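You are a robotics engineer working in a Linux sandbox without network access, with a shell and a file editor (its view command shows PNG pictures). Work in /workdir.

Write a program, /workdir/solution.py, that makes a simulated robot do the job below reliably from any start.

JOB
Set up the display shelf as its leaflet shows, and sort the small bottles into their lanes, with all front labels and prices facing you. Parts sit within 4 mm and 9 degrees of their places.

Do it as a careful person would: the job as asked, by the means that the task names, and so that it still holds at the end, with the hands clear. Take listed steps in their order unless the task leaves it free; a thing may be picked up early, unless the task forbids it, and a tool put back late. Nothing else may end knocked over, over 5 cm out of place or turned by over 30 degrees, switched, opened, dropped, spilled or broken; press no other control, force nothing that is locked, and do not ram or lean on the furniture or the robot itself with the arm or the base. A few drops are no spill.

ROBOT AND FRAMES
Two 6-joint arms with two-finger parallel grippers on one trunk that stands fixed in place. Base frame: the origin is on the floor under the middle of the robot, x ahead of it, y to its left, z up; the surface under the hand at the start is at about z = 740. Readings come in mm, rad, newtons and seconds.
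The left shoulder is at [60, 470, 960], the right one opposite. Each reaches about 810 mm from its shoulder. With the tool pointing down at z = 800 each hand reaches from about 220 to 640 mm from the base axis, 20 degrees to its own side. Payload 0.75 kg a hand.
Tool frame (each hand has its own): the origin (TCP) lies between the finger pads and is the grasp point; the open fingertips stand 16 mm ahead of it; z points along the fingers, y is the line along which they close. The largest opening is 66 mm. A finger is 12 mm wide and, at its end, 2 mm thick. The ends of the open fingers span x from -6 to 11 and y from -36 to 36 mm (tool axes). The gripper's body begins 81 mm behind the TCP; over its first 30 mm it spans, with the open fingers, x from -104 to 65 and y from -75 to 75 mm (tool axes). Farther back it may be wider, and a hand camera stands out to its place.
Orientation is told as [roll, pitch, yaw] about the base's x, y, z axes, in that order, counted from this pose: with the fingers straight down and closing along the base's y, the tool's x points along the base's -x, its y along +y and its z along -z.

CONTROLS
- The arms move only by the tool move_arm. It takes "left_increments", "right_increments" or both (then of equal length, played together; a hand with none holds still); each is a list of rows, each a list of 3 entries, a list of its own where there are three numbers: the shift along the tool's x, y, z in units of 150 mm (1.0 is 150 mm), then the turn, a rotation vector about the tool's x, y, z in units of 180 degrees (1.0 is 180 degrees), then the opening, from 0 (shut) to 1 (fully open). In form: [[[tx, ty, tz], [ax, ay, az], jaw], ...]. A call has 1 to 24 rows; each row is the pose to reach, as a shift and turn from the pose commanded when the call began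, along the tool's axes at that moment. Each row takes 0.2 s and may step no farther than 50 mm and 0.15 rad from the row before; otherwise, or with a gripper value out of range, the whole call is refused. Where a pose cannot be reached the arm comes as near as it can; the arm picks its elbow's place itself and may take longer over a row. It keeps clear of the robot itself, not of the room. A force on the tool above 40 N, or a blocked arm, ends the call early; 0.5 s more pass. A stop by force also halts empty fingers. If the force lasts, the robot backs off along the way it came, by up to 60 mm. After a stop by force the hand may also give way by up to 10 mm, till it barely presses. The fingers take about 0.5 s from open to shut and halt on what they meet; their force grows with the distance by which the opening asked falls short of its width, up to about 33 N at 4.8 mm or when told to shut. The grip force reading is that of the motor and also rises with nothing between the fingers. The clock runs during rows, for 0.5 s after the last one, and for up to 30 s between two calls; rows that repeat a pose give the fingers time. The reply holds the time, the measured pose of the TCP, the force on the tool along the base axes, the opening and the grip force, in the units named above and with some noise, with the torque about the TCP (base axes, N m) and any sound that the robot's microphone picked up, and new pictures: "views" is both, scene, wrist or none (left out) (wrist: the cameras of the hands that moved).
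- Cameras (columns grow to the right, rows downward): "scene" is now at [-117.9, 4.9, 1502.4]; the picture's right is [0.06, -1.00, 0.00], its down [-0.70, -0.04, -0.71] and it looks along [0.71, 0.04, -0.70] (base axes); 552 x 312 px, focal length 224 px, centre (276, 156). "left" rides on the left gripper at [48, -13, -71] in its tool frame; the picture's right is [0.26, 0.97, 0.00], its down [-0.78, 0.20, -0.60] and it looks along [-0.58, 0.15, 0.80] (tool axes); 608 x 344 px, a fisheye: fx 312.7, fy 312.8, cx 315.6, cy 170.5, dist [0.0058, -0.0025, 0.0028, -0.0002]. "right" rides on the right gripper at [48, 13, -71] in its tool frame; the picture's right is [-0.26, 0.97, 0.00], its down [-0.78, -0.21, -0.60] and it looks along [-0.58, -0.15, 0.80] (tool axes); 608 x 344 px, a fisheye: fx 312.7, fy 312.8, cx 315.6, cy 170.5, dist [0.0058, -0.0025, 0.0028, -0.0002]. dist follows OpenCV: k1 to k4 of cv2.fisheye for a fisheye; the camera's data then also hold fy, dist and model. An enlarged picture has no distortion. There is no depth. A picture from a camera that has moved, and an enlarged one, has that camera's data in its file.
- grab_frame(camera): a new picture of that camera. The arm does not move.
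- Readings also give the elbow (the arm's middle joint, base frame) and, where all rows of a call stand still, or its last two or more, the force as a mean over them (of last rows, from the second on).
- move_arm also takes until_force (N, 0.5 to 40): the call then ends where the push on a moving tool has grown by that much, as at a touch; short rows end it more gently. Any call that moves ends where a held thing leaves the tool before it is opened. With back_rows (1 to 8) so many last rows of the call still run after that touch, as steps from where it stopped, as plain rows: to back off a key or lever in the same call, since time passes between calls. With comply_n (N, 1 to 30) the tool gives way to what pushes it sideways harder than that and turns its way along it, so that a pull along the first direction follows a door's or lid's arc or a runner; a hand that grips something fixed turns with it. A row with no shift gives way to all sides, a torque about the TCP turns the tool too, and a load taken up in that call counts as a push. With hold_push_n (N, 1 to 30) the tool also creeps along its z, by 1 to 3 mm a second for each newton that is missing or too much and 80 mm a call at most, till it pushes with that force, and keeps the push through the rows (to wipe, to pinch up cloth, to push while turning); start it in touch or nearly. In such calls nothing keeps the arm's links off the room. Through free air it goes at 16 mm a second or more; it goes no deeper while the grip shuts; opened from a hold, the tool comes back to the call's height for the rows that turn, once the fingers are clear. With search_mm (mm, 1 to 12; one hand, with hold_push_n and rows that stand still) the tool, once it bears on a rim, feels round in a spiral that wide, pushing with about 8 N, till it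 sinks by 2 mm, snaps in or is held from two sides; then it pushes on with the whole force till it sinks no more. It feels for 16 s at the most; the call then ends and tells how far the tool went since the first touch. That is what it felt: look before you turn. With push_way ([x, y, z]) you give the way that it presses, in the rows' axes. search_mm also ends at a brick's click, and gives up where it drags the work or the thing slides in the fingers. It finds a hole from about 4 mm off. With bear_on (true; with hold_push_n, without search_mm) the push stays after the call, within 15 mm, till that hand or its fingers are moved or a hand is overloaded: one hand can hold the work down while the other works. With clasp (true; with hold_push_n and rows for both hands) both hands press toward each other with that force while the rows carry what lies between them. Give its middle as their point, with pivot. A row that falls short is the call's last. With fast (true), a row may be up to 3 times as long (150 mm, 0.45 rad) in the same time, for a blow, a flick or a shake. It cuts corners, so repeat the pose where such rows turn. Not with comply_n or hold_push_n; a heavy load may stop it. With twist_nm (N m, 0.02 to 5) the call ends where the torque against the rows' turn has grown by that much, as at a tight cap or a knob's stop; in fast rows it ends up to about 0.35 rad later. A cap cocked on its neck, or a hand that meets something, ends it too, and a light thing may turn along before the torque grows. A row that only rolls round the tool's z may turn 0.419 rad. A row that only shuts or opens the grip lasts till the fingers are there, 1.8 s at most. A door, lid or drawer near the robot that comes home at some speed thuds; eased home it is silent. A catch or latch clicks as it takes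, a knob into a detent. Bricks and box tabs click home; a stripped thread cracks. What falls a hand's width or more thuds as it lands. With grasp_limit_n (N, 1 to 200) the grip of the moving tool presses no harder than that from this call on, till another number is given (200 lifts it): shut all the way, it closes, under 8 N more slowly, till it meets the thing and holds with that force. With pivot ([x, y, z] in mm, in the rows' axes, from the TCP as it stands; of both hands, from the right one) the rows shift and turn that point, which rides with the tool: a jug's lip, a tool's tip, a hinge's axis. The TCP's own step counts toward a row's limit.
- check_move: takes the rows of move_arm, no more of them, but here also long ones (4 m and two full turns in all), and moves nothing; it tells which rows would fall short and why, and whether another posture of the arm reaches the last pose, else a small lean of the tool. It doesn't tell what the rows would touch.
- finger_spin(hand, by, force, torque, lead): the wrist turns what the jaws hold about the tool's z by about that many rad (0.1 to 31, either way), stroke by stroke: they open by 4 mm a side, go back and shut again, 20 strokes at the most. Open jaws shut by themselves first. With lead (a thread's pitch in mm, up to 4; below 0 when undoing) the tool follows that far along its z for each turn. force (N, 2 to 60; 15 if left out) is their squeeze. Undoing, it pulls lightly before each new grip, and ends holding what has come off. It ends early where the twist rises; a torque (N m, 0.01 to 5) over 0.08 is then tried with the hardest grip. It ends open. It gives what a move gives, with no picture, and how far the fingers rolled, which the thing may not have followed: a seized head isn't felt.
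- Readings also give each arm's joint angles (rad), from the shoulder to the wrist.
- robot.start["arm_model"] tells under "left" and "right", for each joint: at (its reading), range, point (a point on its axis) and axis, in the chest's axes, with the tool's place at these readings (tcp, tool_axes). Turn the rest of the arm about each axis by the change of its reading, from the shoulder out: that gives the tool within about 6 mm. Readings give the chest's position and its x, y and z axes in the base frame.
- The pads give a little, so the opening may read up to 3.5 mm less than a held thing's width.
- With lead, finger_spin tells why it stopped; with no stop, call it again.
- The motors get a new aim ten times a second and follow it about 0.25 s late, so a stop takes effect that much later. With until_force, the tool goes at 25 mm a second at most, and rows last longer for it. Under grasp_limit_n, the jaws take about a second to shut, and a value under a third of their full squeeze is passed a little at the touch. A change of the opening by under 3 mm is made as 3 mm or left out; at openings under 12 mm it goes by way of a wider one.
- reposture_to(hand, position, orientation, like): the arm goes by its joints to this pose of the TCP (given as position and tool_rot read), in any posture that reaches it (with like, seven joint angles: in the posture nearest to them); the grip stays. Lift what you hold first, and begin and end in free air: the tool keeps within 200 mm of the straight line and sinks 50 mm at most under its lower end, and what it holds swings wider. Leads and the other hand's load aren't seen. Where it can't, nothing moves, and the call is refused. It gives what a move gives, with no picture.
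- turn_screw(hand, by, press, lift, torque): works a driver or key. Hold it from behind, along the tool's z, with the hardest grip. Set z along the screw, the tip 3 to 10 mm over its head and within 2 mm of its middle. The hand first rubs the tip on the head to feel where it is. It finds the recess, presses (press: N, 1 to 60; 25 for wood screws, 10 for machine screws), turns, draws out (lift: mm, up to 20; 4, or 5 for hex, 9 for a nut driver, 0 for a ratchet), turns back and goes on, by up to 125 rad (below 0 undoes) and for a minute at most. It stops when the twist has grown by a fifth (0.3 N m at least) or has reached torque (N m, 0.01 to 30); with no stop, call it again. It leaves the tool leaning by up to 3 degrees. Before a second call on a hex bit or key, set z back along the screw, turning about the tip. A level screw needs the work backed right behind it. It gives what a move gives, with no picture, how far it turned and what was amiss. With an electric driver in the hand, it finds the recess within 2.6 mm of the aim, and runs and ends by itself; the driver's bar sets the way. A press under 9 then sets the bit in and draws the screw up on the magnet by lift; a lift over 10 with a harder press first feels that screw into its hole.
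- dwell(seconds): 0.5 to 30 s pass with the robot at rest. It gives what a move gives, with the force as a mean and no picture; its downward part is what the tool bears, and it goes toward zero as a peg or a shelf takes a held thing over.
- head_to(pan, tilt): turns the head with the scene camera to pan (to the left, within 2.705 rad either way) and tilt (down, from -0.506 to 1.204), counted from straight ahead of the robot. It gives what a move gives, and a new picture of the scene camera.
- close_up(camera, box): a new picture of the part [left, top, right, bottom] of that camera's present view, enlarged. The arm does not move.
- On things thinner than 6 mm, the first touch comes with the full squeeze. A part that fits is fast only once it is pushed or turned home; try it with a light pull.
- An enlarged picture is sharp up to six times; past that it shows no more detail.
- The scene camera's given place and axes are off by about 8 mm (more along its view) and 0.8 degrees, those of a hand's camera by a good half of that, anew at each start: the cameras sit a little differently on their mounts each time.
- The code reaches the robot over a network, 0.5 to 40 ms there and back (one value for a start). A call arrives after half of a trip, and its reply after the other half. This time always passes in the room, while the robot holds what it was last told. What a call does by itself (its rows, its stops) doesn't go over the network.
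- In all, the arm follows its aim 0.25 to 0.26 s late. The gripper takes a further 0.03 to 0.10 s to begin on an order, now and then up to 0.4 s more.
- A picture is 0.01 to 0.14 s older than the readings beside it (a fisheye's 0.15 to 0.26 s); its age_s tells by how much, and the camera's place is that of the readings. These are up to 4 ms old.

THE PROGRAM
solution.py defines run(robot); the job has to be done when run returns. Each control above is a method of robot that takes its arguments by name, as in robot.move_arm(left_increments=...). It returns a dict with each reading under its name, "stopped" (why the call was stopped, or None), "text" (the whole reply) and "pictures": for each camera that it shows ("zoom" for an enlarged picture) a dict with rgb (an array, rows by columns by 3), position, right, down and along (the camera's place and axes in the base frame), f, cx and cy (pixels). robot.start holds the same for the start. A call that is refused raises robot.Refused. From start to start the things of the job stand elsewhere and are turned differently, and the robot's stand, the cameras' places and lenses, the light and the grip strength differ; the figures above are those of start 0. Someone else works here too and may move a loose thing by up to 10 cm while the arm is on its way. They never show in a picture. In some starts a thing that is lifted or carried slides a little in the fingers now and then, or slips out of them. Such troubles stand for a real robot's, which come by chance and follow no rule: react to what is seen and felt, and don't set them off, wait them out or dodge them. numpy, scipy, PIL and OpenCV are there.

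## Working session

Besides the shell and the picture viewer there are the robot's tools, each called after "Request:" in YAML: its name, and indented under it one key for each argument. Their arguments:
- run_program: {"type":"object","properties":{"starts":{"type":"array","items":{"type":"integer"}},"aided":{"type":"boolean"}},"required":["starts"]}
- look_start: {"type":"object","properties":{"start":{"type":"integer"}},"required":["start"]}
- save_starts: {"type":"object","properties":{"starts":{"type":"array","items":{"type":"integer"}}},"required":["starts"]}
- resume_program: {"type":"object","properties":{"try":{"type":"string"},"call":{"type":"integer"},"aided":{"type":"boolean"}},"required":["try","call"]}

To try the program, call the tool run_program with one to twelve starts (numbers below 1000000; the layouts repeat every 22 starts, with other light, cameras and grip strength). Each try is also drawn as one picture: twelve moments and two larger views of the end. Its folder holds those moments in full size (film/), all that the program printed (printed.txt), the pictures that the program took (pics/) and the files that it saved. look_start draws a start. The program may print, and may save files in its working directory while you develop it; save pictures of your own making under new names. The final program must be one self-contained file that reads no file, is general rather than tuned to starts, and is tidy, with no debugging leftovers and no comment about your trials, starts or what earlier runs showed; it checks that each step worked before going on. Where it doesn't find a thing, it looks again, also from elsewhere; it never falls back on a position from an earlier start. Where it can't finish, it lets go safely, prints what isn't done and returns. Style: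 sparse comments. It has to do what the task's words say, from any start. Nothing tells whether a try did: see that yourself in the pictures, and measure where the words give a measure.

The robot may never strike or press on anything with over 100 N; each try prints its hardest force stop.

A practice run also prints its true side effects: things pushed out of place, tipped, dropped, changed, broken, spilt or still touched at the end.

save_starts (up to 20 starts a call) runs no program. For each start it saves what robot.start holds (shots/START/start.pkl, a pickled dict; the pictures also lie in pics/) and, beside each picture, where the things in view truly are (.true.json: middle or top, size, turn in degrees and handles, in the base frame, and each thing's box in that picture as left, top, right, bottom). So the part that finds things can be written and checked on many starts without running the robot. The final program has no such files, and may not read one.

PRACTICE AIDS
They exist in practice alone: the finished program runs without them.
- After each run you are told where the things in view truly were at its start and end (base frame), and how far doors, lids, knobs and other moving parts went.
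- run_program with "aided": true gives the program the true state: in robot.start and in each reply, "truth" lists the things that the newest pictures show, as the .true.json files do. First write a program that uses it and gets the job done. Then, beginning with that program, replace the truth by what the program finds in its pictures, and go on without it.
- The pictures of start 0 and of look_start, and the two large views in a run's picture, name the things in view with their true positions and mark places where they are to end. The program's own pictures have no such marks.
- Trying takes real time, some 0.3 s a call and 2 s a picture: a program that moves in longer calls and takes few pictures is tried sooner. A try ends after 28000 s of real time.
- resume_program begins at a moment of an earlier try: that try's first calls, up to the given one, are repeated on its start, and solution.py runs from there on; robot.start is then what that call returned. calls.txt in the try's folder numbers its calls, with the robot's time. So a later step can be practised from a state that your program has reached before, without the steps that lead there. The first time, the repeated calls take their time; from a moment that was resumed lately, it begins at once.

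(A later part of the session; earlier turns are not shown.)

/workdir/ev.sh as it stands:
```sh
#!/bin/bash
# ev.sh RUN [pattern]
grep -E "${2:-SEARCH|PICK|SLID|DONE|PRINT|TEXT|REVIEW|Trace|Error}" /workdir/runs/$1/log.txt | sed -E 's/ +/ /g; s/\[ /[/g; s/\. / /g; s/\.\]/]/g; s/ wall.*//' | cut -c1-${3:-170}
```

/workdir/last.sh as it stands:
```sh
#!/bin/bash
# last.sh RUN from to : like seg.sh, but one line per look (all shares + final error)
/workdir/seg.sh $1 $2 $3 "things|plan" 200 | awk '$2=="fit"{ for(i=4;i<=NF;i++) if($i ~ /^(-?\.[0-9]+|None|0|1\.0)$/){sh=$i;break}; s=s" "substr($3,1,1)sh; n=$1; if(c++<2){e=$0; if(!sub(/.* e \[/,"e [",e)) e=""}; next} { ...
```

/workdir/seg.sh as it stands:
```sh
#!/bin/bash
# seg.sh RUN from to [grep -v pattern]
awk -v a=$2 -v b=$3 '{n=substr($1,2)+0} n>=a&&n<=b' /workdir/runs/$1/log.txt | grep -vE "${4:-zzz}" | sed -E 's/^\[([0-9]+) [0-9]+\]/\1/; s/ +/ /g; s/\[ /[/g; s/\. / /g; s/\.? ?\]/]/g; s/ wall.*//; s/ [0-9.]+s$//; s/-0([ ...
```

View /workdir/m.png

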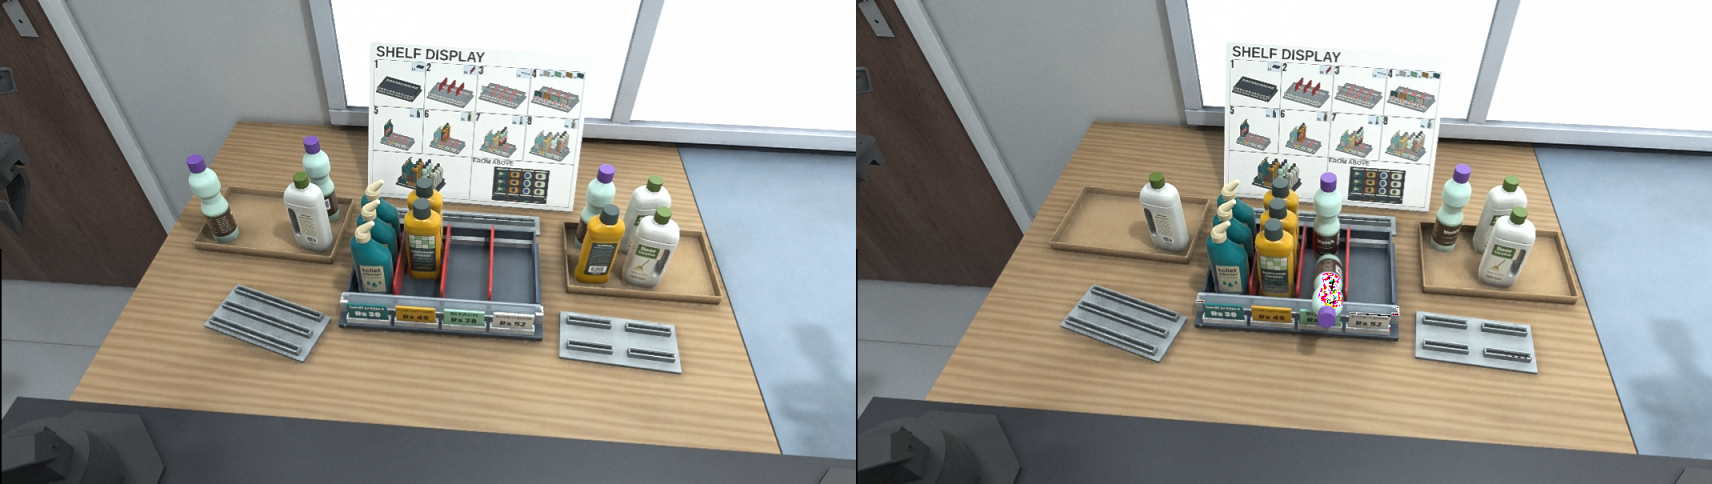

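```bash
cd /workdir; ./last.sh 018_start141 478 545 100 | head -60; ./ev.sh 018_start141 "DONE" 60 | awk '{printf "%s %s; ", $1,$4}'
```

```text
479 s.85 l.62 s.85 l.63 e [-1.8 -5.4 2.5] yaw -3 tilt 0/1
479 put
480 go left [536 193 965] err [0 .6 -.3] [0 0 .1] w 23.6 
482 s.88 l.6 s.88 l.61 e [-1.7 -5.7 2.6] yaw -3 tilt 0/1
483 go left [536 193 918] err [-.5 1.3 -.4] [.2 0 .3] w 23.6 
485 s.81 l.64 s.81 l.65 e [-2.2 -5.7 1.8] yaw -3 tilt 0/1
486 go left [541 193 915] err [-.2 -.3 0] [-.1 0 .2] w 23.6 
488 s.83 l.63 s.83 l.63 e [-2.4 -5.4 1.7] yaw -3 tilt 0/1
489 go left [541 193 903] err [.6 -.3 .3] [0 0 -.1] w 23.6 
491 s.8 l.62 s.81 l.62 s.8 l.62 e [-2.2 -5.3 1.9] yaw -3 tilt 0/1
492 go left [541 193 894] err [2 -.8 6] [-.4 -.1 .2] w 23.2 F[3.9, -.6, 9.5]
493 go left [541 193 890] err [2.9 -1.8 9.9] [-1 -.6 .4] w 23.2 F[4.0, .0, 14.1]
494 go left [541 193 889] err [2.6 -1.7 11.5] [-1.2 -1 .5] w 23.2 F[4.7, -.6, 14.8]
496 s.83 l.66 s.84 l.65 e [-1.8 -4.8 1.7] yaw -3 tilt 0/1
497 go left [543 191 915] err [-.9 -.2 -.5] [0 .3 -.1] w 23.2 F[7.6, -3.5, -5.4]
499 s.81 l.63 s.81 l.64 e [-1.7 -5.3 1.8] yaw -3 tilt 0/1
500 go left [540 193 915] err [.1 -.7 -1.5] [-.1 0 -.1] w 23.2 
502 s.81 l.65 s.82 l.67 e [-1.7 -5.7 1.8] yaw -3 tilt 0/1
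503 go left [540 193 902] err [.7 .7 1.2] [0 -.2 .2] w 23.2 
505 s.82 l.65 s.82 l.65 e [-2.1 -5.5 2.3] yaw -3 tilt 0/1
506 go left [540 193 902] err [.2 .5 .2] [.1 0 .2] w 23.2 
507 go left [540 193 894] err [1.2 -.7 6.3] [-.5 -.2 .5] w 23.2 F[3.1, .8, 9.7]
508 go left [540 193 890] err [2.1 -1 10] [-.8 -.4 .5] w 24.2 F[-1.2, 1.6, 12.2]
509 go left [540 193 888] err [2.5 -1.1 11.4] [-1.3 -.8 .4] w 24.2 F[3.5, .8, 14.2]
511 s.82 l.58 s.82 l.59 s.83 l.63 e [-1.3 -5.2 1.2] yaw -3 tilt 0/0
512 go left [543 192 915] err [-.8 -1.5 -1.2] [.2 0 -.3] w 24.2 F[4.6, -.9, -7.5]
514 s.79 l.66 s.79 l.65 e [-2.1 -4.7 2.4] yaw -3 tilt 0/0
515 go left [540 193 915] err [-.2 -.5 -.6] [0 .3 -.2] w 23.6 
517 s.81 l.62 s.81 l.64 s.81 l.66 e [-1.1 -4.6 1.9] yaw -3 tilt 0/1
518 go left [540 193 902] err [.2 -.3 .4] [-.2 .1 0] w 23.6 
520 s.78 l.66 s.79 l.66 e [-1.5 -5.6 2.7] yaw -3 tilt 0/1
521 go left [540 193 893] err [1.3 -1.2 6.3] [-.8 0 .4] w 23.2 F[5.1, -1.3, 11.8]
522 go left [540 193 889] err [2.1 -2.2 10] [-1 -.4 .5] w 23.2 F[-4.9, 3.8, 11.6]
523 go left [540 193 888] err [2.2 -2.5 11.6] [-1.2 -.9 .8] w 23.2 F[6.0, -1.8, 14.3]
525 s.84 l.66 s.84 l.66 e [-1.8 -4.8 1.9] yaw -3 tilt 1/0
526 go left [542 191 914] err [0 -.7 -.5] [0 -.1 -.3] w 23.2 F[3.3, -1.0, -6.6]
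528 s.82 l.66 s.82 l.66 e [-1.5 -4.7 2.6] yaw -3 tilt 1/0
529 go left [540 193 915] err [.1 -.6 .8] [.2 -.2 0] w 23.2 
531 s.82 l.67 s.82 l.67 e [-1.5 -5.4 2.5] yaw -3 tilt 0/1
532 go left [540 193 901] err [-.5 -.5 -.5] [.2 .1 0] w 23.2 
534 s.8 l.68 s.8 l.68 e [-2.4 -5.4 2.1] yaw -3 tilt 0/1
535 go left [540 193 901] err [-.1 .2 -.2] [-.2 -.1 .2] w 23.2 
536 go left [540 193 893] err [.6 -1.1 6.1] [-.9 -.2 .6] w 24.2 F[4.9, .2, 10.2]
537 go left [540 193 889] err [1.5 -1.9 10.1] [-1.1 -.5 .7] w 24.5 F[-6.0, 4.2, 9.8]
538 go left [540 193 888] err [1.7 -2.1 11.6] [-1.1 -.6 .7] w 24.5 F[-4.5, 2.0, 10.0]
540 s.83 l.64 s.83 l.64 e [-2 -4.5 1.5] yaw -3 tilt 0/0
541 go left [542 191 915] err [-.7 .4 -.5] [-.1 0 -.1] w 24.5 F[1.8, -1.4, -7.3]
543 s.79 l.65 s.79 l.65 s.8 l.64 e [-1.3 -5.1 2] yaw -3 tilt 0/0
544 go left [540 193 915] err [.3 -.7 1.6] [0 -.1 -.1] w 24.5 
[100 divider; [133 divider; [172 divider; [208 front; [244 toilet; [276 toilet; [308 bathroom; [342 bleach; [372 floor; [465 toilet; [633 toilet; [729 toilet; [780 toilet; [817 toilet; [857 toilet; [899 toilet; [937 toilet; [983 bathroom; [1031 bathroom; [1062 bathroom; [1106 bathroom; [1150 bleach; [1192 bleach; [1233 bleach; [1311 floor; [1377 floor; [1416 floor; [1458 floor; [1510 floor; 
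```

```bash
cd /workdir; ls; wc -l src/*; cat build.sh; cat src/g_job.py
```

```text
all.txt
build.sh
crop.py
dev
ev.sh
f.png
last.sh
m.png
mont.py
pics
runs
seg.sh
shots
solution.py
src
start0
sum.sh
  271 src/a_geom.py
  150 src/b_models.py
   33 src/b_products.py
  260 src/c_vision.py
   48 src/c_wide.py
  207 src/d_kin.py
  199 src/e_plan.py
  297 src/f_site.py
  434 src/g_job.py
 1899 total
#!/bin/bash
# build.sh [extra files...]  -> solution.py
cd /workdir; cat src/[a-y]_*.py "$@" > solution.py; python3 -c "import ast;ast.parse(open('solution.py').read())"; wc -l solution.py


# ---------------------------------------------------------------- handling

SLIDE, CREEP = spread(1, 0.1, 7, 0.1, 3, 0.2), spread(0.3, 0.1, 0.7, 0.12, 0.5, 0.15)


def grip_axes(part):
    """A frame between the pads, in a held part's axes: y is across the pads and z is the way that it would slide."""
    down = -part.parent.T[2, :3]
    return inv(part.local) @ pose(FINGER_X, 0, 7) @ about("y", np.arctan2(down[0], down[2]))


def wander(kind):
    """How a part may be off when it is left standing: a plate within its slot's plane, a bottle on its floor."""
    return spread(0.3, 2, 2, 1.5, 0.7, 0.2) if kind.flat else spread(2, 2, 0.3, 0.5, 0.5, 3)


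def foot_of(part):
    half = part.shape.high[1] if part.kind.flat else 0
    return np.array([(0, half, 0), (0, -half, 0)])


def foot_error(part, seat):
    """How far the ends of a part's foot are from their places, in the seat's axes."""
    return apply(inv(seat.T) @ part.T, foot_of(part)) - foot_of(part)


def holding_at(part, seat, offset):
    """The hand's pose that has a held part at an offset from its seat. A plate's free end keeps off the slot's end."""
    hold = inv(part.local)
    return seat.at(offset) @ pose(y=np.clip(hold[1, 3] / 130, -0.8, 0.8)) @ hold


def sits(part, seat, distance, degrees):
    middle = pose(z=part.shape.high[2] / 2)
    off, angle = apart(part.T @ middle, seat.T @ middle)
    return off < distance and angle < degrees * DEG


def pinched(kind, local):
    """A part's pose in the hand, once the fingers have centred it and squared it to their pads."""
    if kind.flat:
        pivot, turn = np.array([FINGER_X, 0, 7]), np.cross(local[:3, 0], (0, np.sign(local[1, 0]), 0))
        pivot -= local[:3, 0] * apply(inv(local), pivot)[0]
    else:
        pivot, turn = apply(local, kind.cap), np.cross(local[:3, 2], local[:3, 2] * (1, 0, 1))
    return pose(*pivot * (1, 0, 1), turn=turn) @ pose(*-pivot) @ local


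def hover(part, hand):
    """The hand's pose lifted till its fingertips are clear above a part."""
    tips = apply(hand, finger_shape(0).edges[:, 0])[:, 2].min()
    return pose(z=np.clip(apply(part.T, part.shape.skin)[:, 2].max() + 14 - tips, 25, 70)) @ hand


class Handler:
    """Moves the hands, and picks up and puts down parts."""

    def __init__(self, site):
        self.site, self.arms, self.resting = site, site.arms, set()

    def clear_view(self):
        for arm in self.arms:
            here = arm.hand.T[:2, 3]
            arm.go(pose(*here - 80 * unit(here - arm.shoulder[:2, 3]), 1080) @ DOWN, free=False)
            arm.go(arm.rest, free=False)
            arm.anchor()
            self.resting.add(arm)

    def travel(self, arm, goal, margins=(18, 10, 4)):
        """Moves an empty hand to a pose, with the other arm out of the way."""
        if goal is not arm.rest:
            self.rest(*(other for other in self.arms if other is not arm))
            self.resting.discard(arm)
        relief = Relief(self.site.things())
        for margin in margins:
            path = find_path(arm, arm.hand.T, goal, arm.hand.shape.skin, relief, margin)
            if path:
                for waypoint in legs(arm, path + [goal]):
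                    arm.go(waypoint, 1.0 if margin > 15 else 0.5)
                return
        raise Trouble(f"the {arm.side} hand has no free way")

    def rest(self, *arms):
        for arm in arms:
            if arm not in self.resting:
                self.travel(arm, arm.rest)
                arm.anchor()
                self.resting.add(arm)

    def calibrate(self, arm):
        """Looks at the fingers and the shelf from several postures, which shows the arm's and its camera's errors."""
        site, side = self.site, np.sign(arm.shoulder[1, 3])
        views = [(-70, 110, 190, 0, -5), (-10, 170, 160, -70, 0), (-60, 40, 150, 25, 0), (-70, 120, 110, -40, 25),
                 (-40, 130, 130, -20, -15), (-90, 150, 170, -30, 10), (-50, 90, 210, 10, 0)]
        seen = 0
        for x, y, z, spin, tilt in views:
            goal = site.fixtures["shelf"].T @ pose(x, side * y, z) @ about("z", side * spin * DEG)
            goal = goal @ about("y", -tilt * DEG) @ DOWN
            for _ in range(8):
                if arm.solve(goal[None])[1][0] < 0.12:
                    away = unit(goal[:3, 3] - arm.shoulder[:3, 3])
                    goal[:3, :3] = pose(turn=np.cross(away, (0, 0, 0.12)))[:3, :3] @ goal[:3, :3]
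                    goal[:2, 3] -= 12 * away[:2]
            margin = 25 if seen else 45
            goals = raised(goal, range(0, 100, 10))
            free = Relief(site.things()).admits(arm, goals, arm.hand.shape.skin, margin)
            if not free.any():
                continue
            self.travel(arm, goals[free.argmax()], (margin, margin - 8))
            shot = site.hand_shot(arm)
            fingers = fit(shot, [arm.hand], lambda: [(arm.hand.shape, arm.hand.T)], 0.5) or 0
            seen += (site.fit(shot, site.landmarks(), 0.6) or 0) >= 0.6 and fingers >= 0.5
            if seen == 4:
                return
        if seen < 2:
            raise Trouble(f"the {arm.side} hand's camera does not find the shelf")

    def settle(self, arm, goal, points, tolerance, tries=5):
        """Corrects the hand till these points of it are where the goal has them; height counts less."""
        for _ in range(tries):
            off = norm((apply(goal, points) - apply(arm.hand.T, points)) * (1, 1, 0.45), axis=-1).max()
            if off < tolerance and apart(goal, arm.hand.T)[1] < 1.5 * DEG:
                break
            arm.go(goal, 0.35)

    def misses(self, arm, part, *leeway):
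        """Looks at a part with the head's and the hand's camera; tells whether it is missing where it should show."""
        site = self.site
        return site.spot([site.scene_shot(part), site.hand_look(arm)], part, *leeway) is False

    def advance(self, hop):
        if hop.arm.held is None:
            self.pick(hop.arm, hop.part, hop.grasp)
        elif self.carry(hop.arm, hop.seat):
            self.put(hop.arm, hop.seat)

    def pick(self, arm, part, grasp):
        site, kind, planned = self.site, part.kind, part.T
        arm.opening = approach_opening(kind, grasp)
        self.travel(arm, hover(part, part.T @ grasp))
        part.loosen(spread(0.5, 0.5, 0.1, 0.1, 0.1, 0.3))
        if self.misses(arm, part, spread(3, 3, 0.1, 0.1, 0.1, 4)):
            site.parts.remove(part)
            raise Trouble(f"the {part.name} is not where it was")
        if apart(part.T, planned)[0] > 8 or apart(part.T, planned)[1] > 10 * DEG:
            return
        self.settle(arm, hover(part, part.T @ grasp), (0, 0, 10), 3.0)
        self.settle(arm, part.T @ grasp, (0, 0, 10), 1.5)
        arm.grip(0)
        if not max(kind.thickness - 5, 0.8) < arm.width < kind.thickness + 5:
            arm.grip(approach_opening(kind, grasp))
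            raise Trouble(f"the fingers missed the {part.name}")
        arm.held, part.origin = part, part.T
        part.reset(pinched(kind, inv(arm.hand.T) @ part.T), np.zeros(6), arm.hand)
        part.loosen(spread(1, 0.6, 1, 0.7, 1.5, 0.4 if kind.flat else 1.5), inv(part.local))
        arm.go(pose(z=30) @ arm.hand.T, 0.25, free=False)
        self.look_at_held(arm)

    def look_at_held(self, arm):
        part = arm.held
        part.loosen(CREEP * (1 if part.kind.flat else 2), grip_axes(part))
        if arm.width < 0.8 or self.misses(arm, part, SLIDE, grip_axes(part), 0.3):
            raise Trouble(f"the {part.name} is not seen in the fingers")

    def carry(self, arm, seat):
        """Brings a held part over a seat; tells whether it stayed as it was in the fingers."""
        part, held = arm.held, arm.held.local
        for margin in (18, 12, 8):
            path = carry_path(arm, part.kind, arm.hand.T, inv(held), seat, Relief(self.site.things(part)), margin)
            for waypoint in legs(arm, path or []):
                arm.go(waypoint, 0.7 if margin > 10 else 0.4)
                self.look_at_held(arm)
                if apart(held, part.local)[0] > 6 or apart(held, part.local)[1] > 8 * DEG:
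                    return False
            if path:
                return True
        raise Trouble(f"there is no free way for the {part.name}")

    def put(self, arm, seat):
        """Lines a held part up and lowers it. A plate that does not go in is tried a little along its slot."""
        part = arm.held
        allowed = np.array((3.5, 7, 3.5) if part.kind.flat else (1.8, 1.8, 3.5) if seat.holder else (9, 9, 4.5))
        for attempt, along in enumerate((0, 1.5, -1.5, 3, -3)):
            shift = np.abs(seat.local[:3, 1]) * along * part.kind.flat
            for offset in seat.approach[-2 if attempt else 1:]:
                self.line_up(arm, seat, shift + offset, 2.0)
                self.look_at_held(arm)
                self.line_up(arm, seat, shift + offset, 1.0 if offset is seat.approach[-1] else 2.0)
            if (self.lower(arm, seat, shift) < allowed + 0.4 * attempt).all():
                return self.release(arm, seat)
            arm.go(pose(z=seat.approach[-2][2] - foot_error(part, seat)[:, 2].min()) @ arm.hand.T, 0.25, free=False)
            part.loosen(spread(0.7, 0.1, 2, 0.3, 2.5, 0.2), grip_axes(part))
            self.look_at_held(arm)
        raise Trouble(f"the {part.name} does not go into its place")

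    def line_up(self, arm, seat, offset, tolerance):
        part = arm.held
        self.settle(arm, holding_at(part, seat, offset), apply(part.local, foot_of(part)), tolerance, 7)

    def lower(self, arm, seat, shift):
        """Lowers a held part in stages till it holds the hand back; gives how far it then is off its seat."""
        part, left, aim = arm.held, seat.approach[-1][2], 0
        for _ in range(7):
            aim = max(left - 12, aim - 4 if aim < 0 else -4)
            goal = holding_at(part, seat, shift + (0, 0, aim))
            arm.go(goal, 0.15, free=False)
            lag = (arm.hand.T - goal)[2, 3]
            if aim > 10:
                self.look_at_held(arm)
            left = foot_error(part, seat)[:, 2].mean()
            if lag > 10.5 or (lag > 3 and left < 2):
                break
        self.look_at_held(arm)
        error = foot_error(part, seat)
        return np.r_[np.abs(error[:, :2]).max(0), max(left, *error[:, 2])]

    def release(self, arm, seat):
        part, arm.held = arm.held, None
        base = np.eye(4) if seat.holder is None else seat.holder.T
        part.reset(inv(base) @ part.T, spread(1.5, 1.5, 1.5, 2, 2, 2), seat.holder)
        part.pin(seat.holder, seat.local, seat.play)
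        arm.go(arm.hand.T, free=False)
        arm.grip(approach_opening(part.kind))
        arm.go(hover(part, arm.hand.T), 0.35)
        if self.misses(arm, part, wander(part.kind)):
            self.site.parts.remove(part)
            raise Trouble(f"the {part.name} did not stay where it was put")


def legs(arm, path):
    return [waypoint for last, waypoint in zip([arm.hand.T] + path, path) if not np.allclose(last, waypoint, atol=1e-3)]


# ---------------------------------------------------------------- the job

def both_ways(kind, seats):
    return [seat.turned(angle) for seat in seats for angle in (0, np.pi)[:1 + kind.reversible]]


def cheapest(hops):
    return min(filter(None, hops), key=lambda hop: hop.cost, default=None)


@dataclass(eq=False)
class Step:
    kind: Kind
    seat: Seat
    place: str
    part: Part = None

    def met_by(self, part, distance, degrees):
        return any(sits(part, seat, distance, degrees) for seat in both_ways(self.kind, [self.seat]))


class Job:
    def __init__(self, robot):
        self.site = Site(robot)
        self.arms, self.handler, self.steps = self.site.arms, Handler(self.site), []

    def run(self):
        self.handler.clear_view()
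        complete = self.site.search(self.site.overview())
        if "shelf" not in self.site.fixtures or self.site.order is None:
            complete = self.look_around()
        if "shelf" not in self.site.fixtures or self.site.order is None:
            raise Trouble("the shelf or its leaflet is not to be found")
        for arm in self.arms:
            self.handler.calibrate(arm)
        if not complete:
            self.look_around()
        self.steps = self.leaflet_steps()
        for _ in range(2 * len(self.steps)):
            if self.pending():
                self.do(self.pending()[0])
                if not self.pending():
                    self.review()

    def pending(self):
        return [step for step in self.steps if not step.part]

    def leaflet_steps(self):
        """Within each of the leaflet's steps the place farthest from the stock comes first."""
        site, shelf = self.site, self.site.fixtures["shelf"]
        dividers = [Step(DIVIDER, site.slots(DIVIDER)[lane], f"right of lane {lane + 1}") for lane in range(3)]
        guard = [Step(GUARD, site.slots(GUARD)[0], "in its slot")]
        tickets, bottles = [], []
        for lane, k in enumerate(site.order):
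            tickets.append(Step(TICKETS[k], site.slots(TICKETS[k])[lane], f"at lane {lane + 1}"))
            for x, row in zip(BOTTLE_XS, ("back", "middle", "front")):
                seat = Seat(shelf, pose(x, LANES[lane], DECK) @ pose(*BOTTLES[k].origin), LANE_APPROACH, BOTTLE_PLAY)
                bottles.append(Step(BOTTLES[k], seat, f"in the {row} of lane {lane + 1}"))
        for group, name in ((dividers, "divider stand"), (tickets, "ticket stand")):
            group.sort(key=lambda step: -apart(step.seat.T, site.fixtures.get(name, shelf).T)[0])
        return dividers + guard + tickets + bottles

    def relays(self, part):
        """Free seats where a part can be set down for a new grip: slots for plates, bare table for bottles."""
        site = self.site
        if part.kind.flat:
            aim = self.pending()[0].seat
            return both_ways(part.kind, [seat for seat in site.slots(part.kind)
                                         if site.is_free(seat.T, part) and apart(seat.T, aim.T)[0] > 15])
        places = np.array([pose(*place) for place in site.bare]).reshape(-1, 4, 4)
        places = places[Relief(site.things(part)).clears(places, np.array([(0, 0, 61)]), 60)]
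        chosen = {norm(places[:, :2, 3] - (290, y), axis=1).argmin() for y in (-160, 0, 160) if len(places)}
        places = [places[k] @ turn for k in chosen for turn in turns_on(0, range(0, 360, 30))]
        places += [part.origin] * isinstance(part.parent, Hand)
        return [Seat(None, place, [(0, 0, 30), (0, 0, 6)], BOTTLE_PLAY) for place in places]

    def plan(self, part, goals=None, without=None):
        """The next hop toward the goals or, without goals, onto any relay seat."""
        relays, relief = self.relays(part), Relief(self.site.things(part, without))
        if goals is None:
            goals, relays = relays, []
        return plan_hop(self.arms, part, goals, relays, relief, self.site.camera.T[:3, 3]) if goals else None

    def choose(self, parts, goals):
        """The cheapest hop for one of these parts; if all are hemmed in, one that takes a neighbour away."""
        hop = cheapest(self.plan(part, goals) for part in parts)
        if hop or self.carrier():
            return hop
        pairs = [(part, other) for part in parts for other in self.loose() if 0 < apart(part.T, other.T)[0] < 140]
        pairs = [(part, other) for part, other in pairs if self.plan(part, goals, other)] or pairs
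        return cheapest(self.plan(other) for _, other in pairs)

    def loose(self):
        return [part for part in self.site.parts if all(part is not step.part for step in self.steps)]

    def carrier(self):
        return next((arm for arm in self.arms if arm.held), None)

    def do(self, step):
        """Works on a step through its troubles; after every second one the part is gripped anew."""
        for attempt in range(8):
            try:
                if attempt:
                    self.recover()
                if attempt % 2 == 0:
                    self.set_aside()
                return self.bring(step)
            except Trouble as trouble:
                print(f"Trouble: {trouble}.")
        raise Trouble(f"the {step.kind.name} does not get {step.place}")

    def bring(self, step):
        """Plans and makes one move after another till a part sits in the step's place."""
        for moves in range(16):
            arm, allowed = self.carrier(), 3.5 if step.kind.flat else min(2.1 + 0.1 * moves, 3.2)
            parts = [arm.held] if arm else [part for part in self.loose() if part.kind is step.kind]
            step.part = next((part for part in parts if not arm and step.met_by(part, allowed, 6)), None)
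            if step.part:
                return
            parts = [part for part in parts if step.met_by(part, 30, 360)] or parts
            hop = self.choose(parts, both_ways(step.kind, [step.seat]))
            if not hop:
                break
            self.handler.advance(hop)
        raise Trouble(f"no {step.kind.name} can be brought {step.place}")

    def set_aside(self):
        """Puts what a hand holds on a relay seat."""
        for _ in range(4):
            hop = self.carrier() and self.plan(self.carrier().held)
            if hop:
                self.handler.advance(hop)

    def recover(self):
        """Feels whether a held part is still there; with empty hands, checks everything."""
        arm = self.carrier()
        if arm:
            arm.grip(0)
            if arm.width > 0.8:
                return arm.held.loosen(SLIDE, grip_axes(arm.held))
            self.site.parts.remove(arm.held)
            arm.held = None
        self.review()

    def review(self):
        """Checks every part with the arms out of the way, and searches for those that are gone."""
        site = self.site
        self.handler.rest(*self.arms)
        waiting = list(site.parts)
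        while waiting:
            group = [part for part in waiting if apart(part.T, waiting[0].T)[0] < 220]
            shot = site.scene_shot(*group)
            for part in group:
                waiting.remove(part)
                if site.spot([shot], part, wander(part.kind)) is False:
                    site.parts.remove(part)
        for step in self.steps:
            if step.part not in site.parts or not step.met_by(step.part, 3.9 if step.kind.flat else 3.3, 7.5):
                step.part = None
        if any(map(site.lacks, STOCK)):
            self.look_around()

    def look_around(self):
        """Searches with the head's camera, and then with the hands' cameras from above."""
        site = self.site
        self.handler.rest(*self.arms)
        if site.search(site.overview()):
            return True
        for arm, (x, y, spin) in itertools.product(self.arms, ((480, 420, 0), (440, 200, -40), (280, 300, 0))):
            side = np.sign(arm.shoulder[1, 3])
            self.handler.travel(arm, pose(x, side * y, 1040) @ about("z", side * spin * DEG) @ about("y", 0.1) @ DOWN)
            if site.search(site.hand_look(arm)):
                return True
        return False

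    def leave(self):
        """Sets down what a hand still holds, as low as it can, and clears the hands."""
        for arm in self.arms:
            if arm.held:
                part = arm.held
                lower = raised(arm.hand.T, range(0, -300, -3))
                points = np.vstack([arm.hand.shape.skin, apply(part.local, part.shape.skin)])
                free = Relief(self.site.things(part)).admits(arm, lower, points, 0)
                arm.go(lower[max(free.argmin() - 1, 0)], 0.3, free=False)
                part.reset(part.T, UPRIGHT)
                arm.held = None
                arm.grip(approach_opening(part.kind))
        self.handler.rest(*self.arms)


def run(robot):
    job = Job(robot)
    for stage in (job.run, job.set_aside, job.leave):
        try:
            stage()
        except Trouble as trouble:
            print(f"Stopped: {trouble}.")
    undone = [f"the {step.kind.name} {step.place}" for step in job.pending()]
    print("The display is set up." if job.steps and not undone else "Not done: " + (", ".join(undone) or "the whole job"))
```

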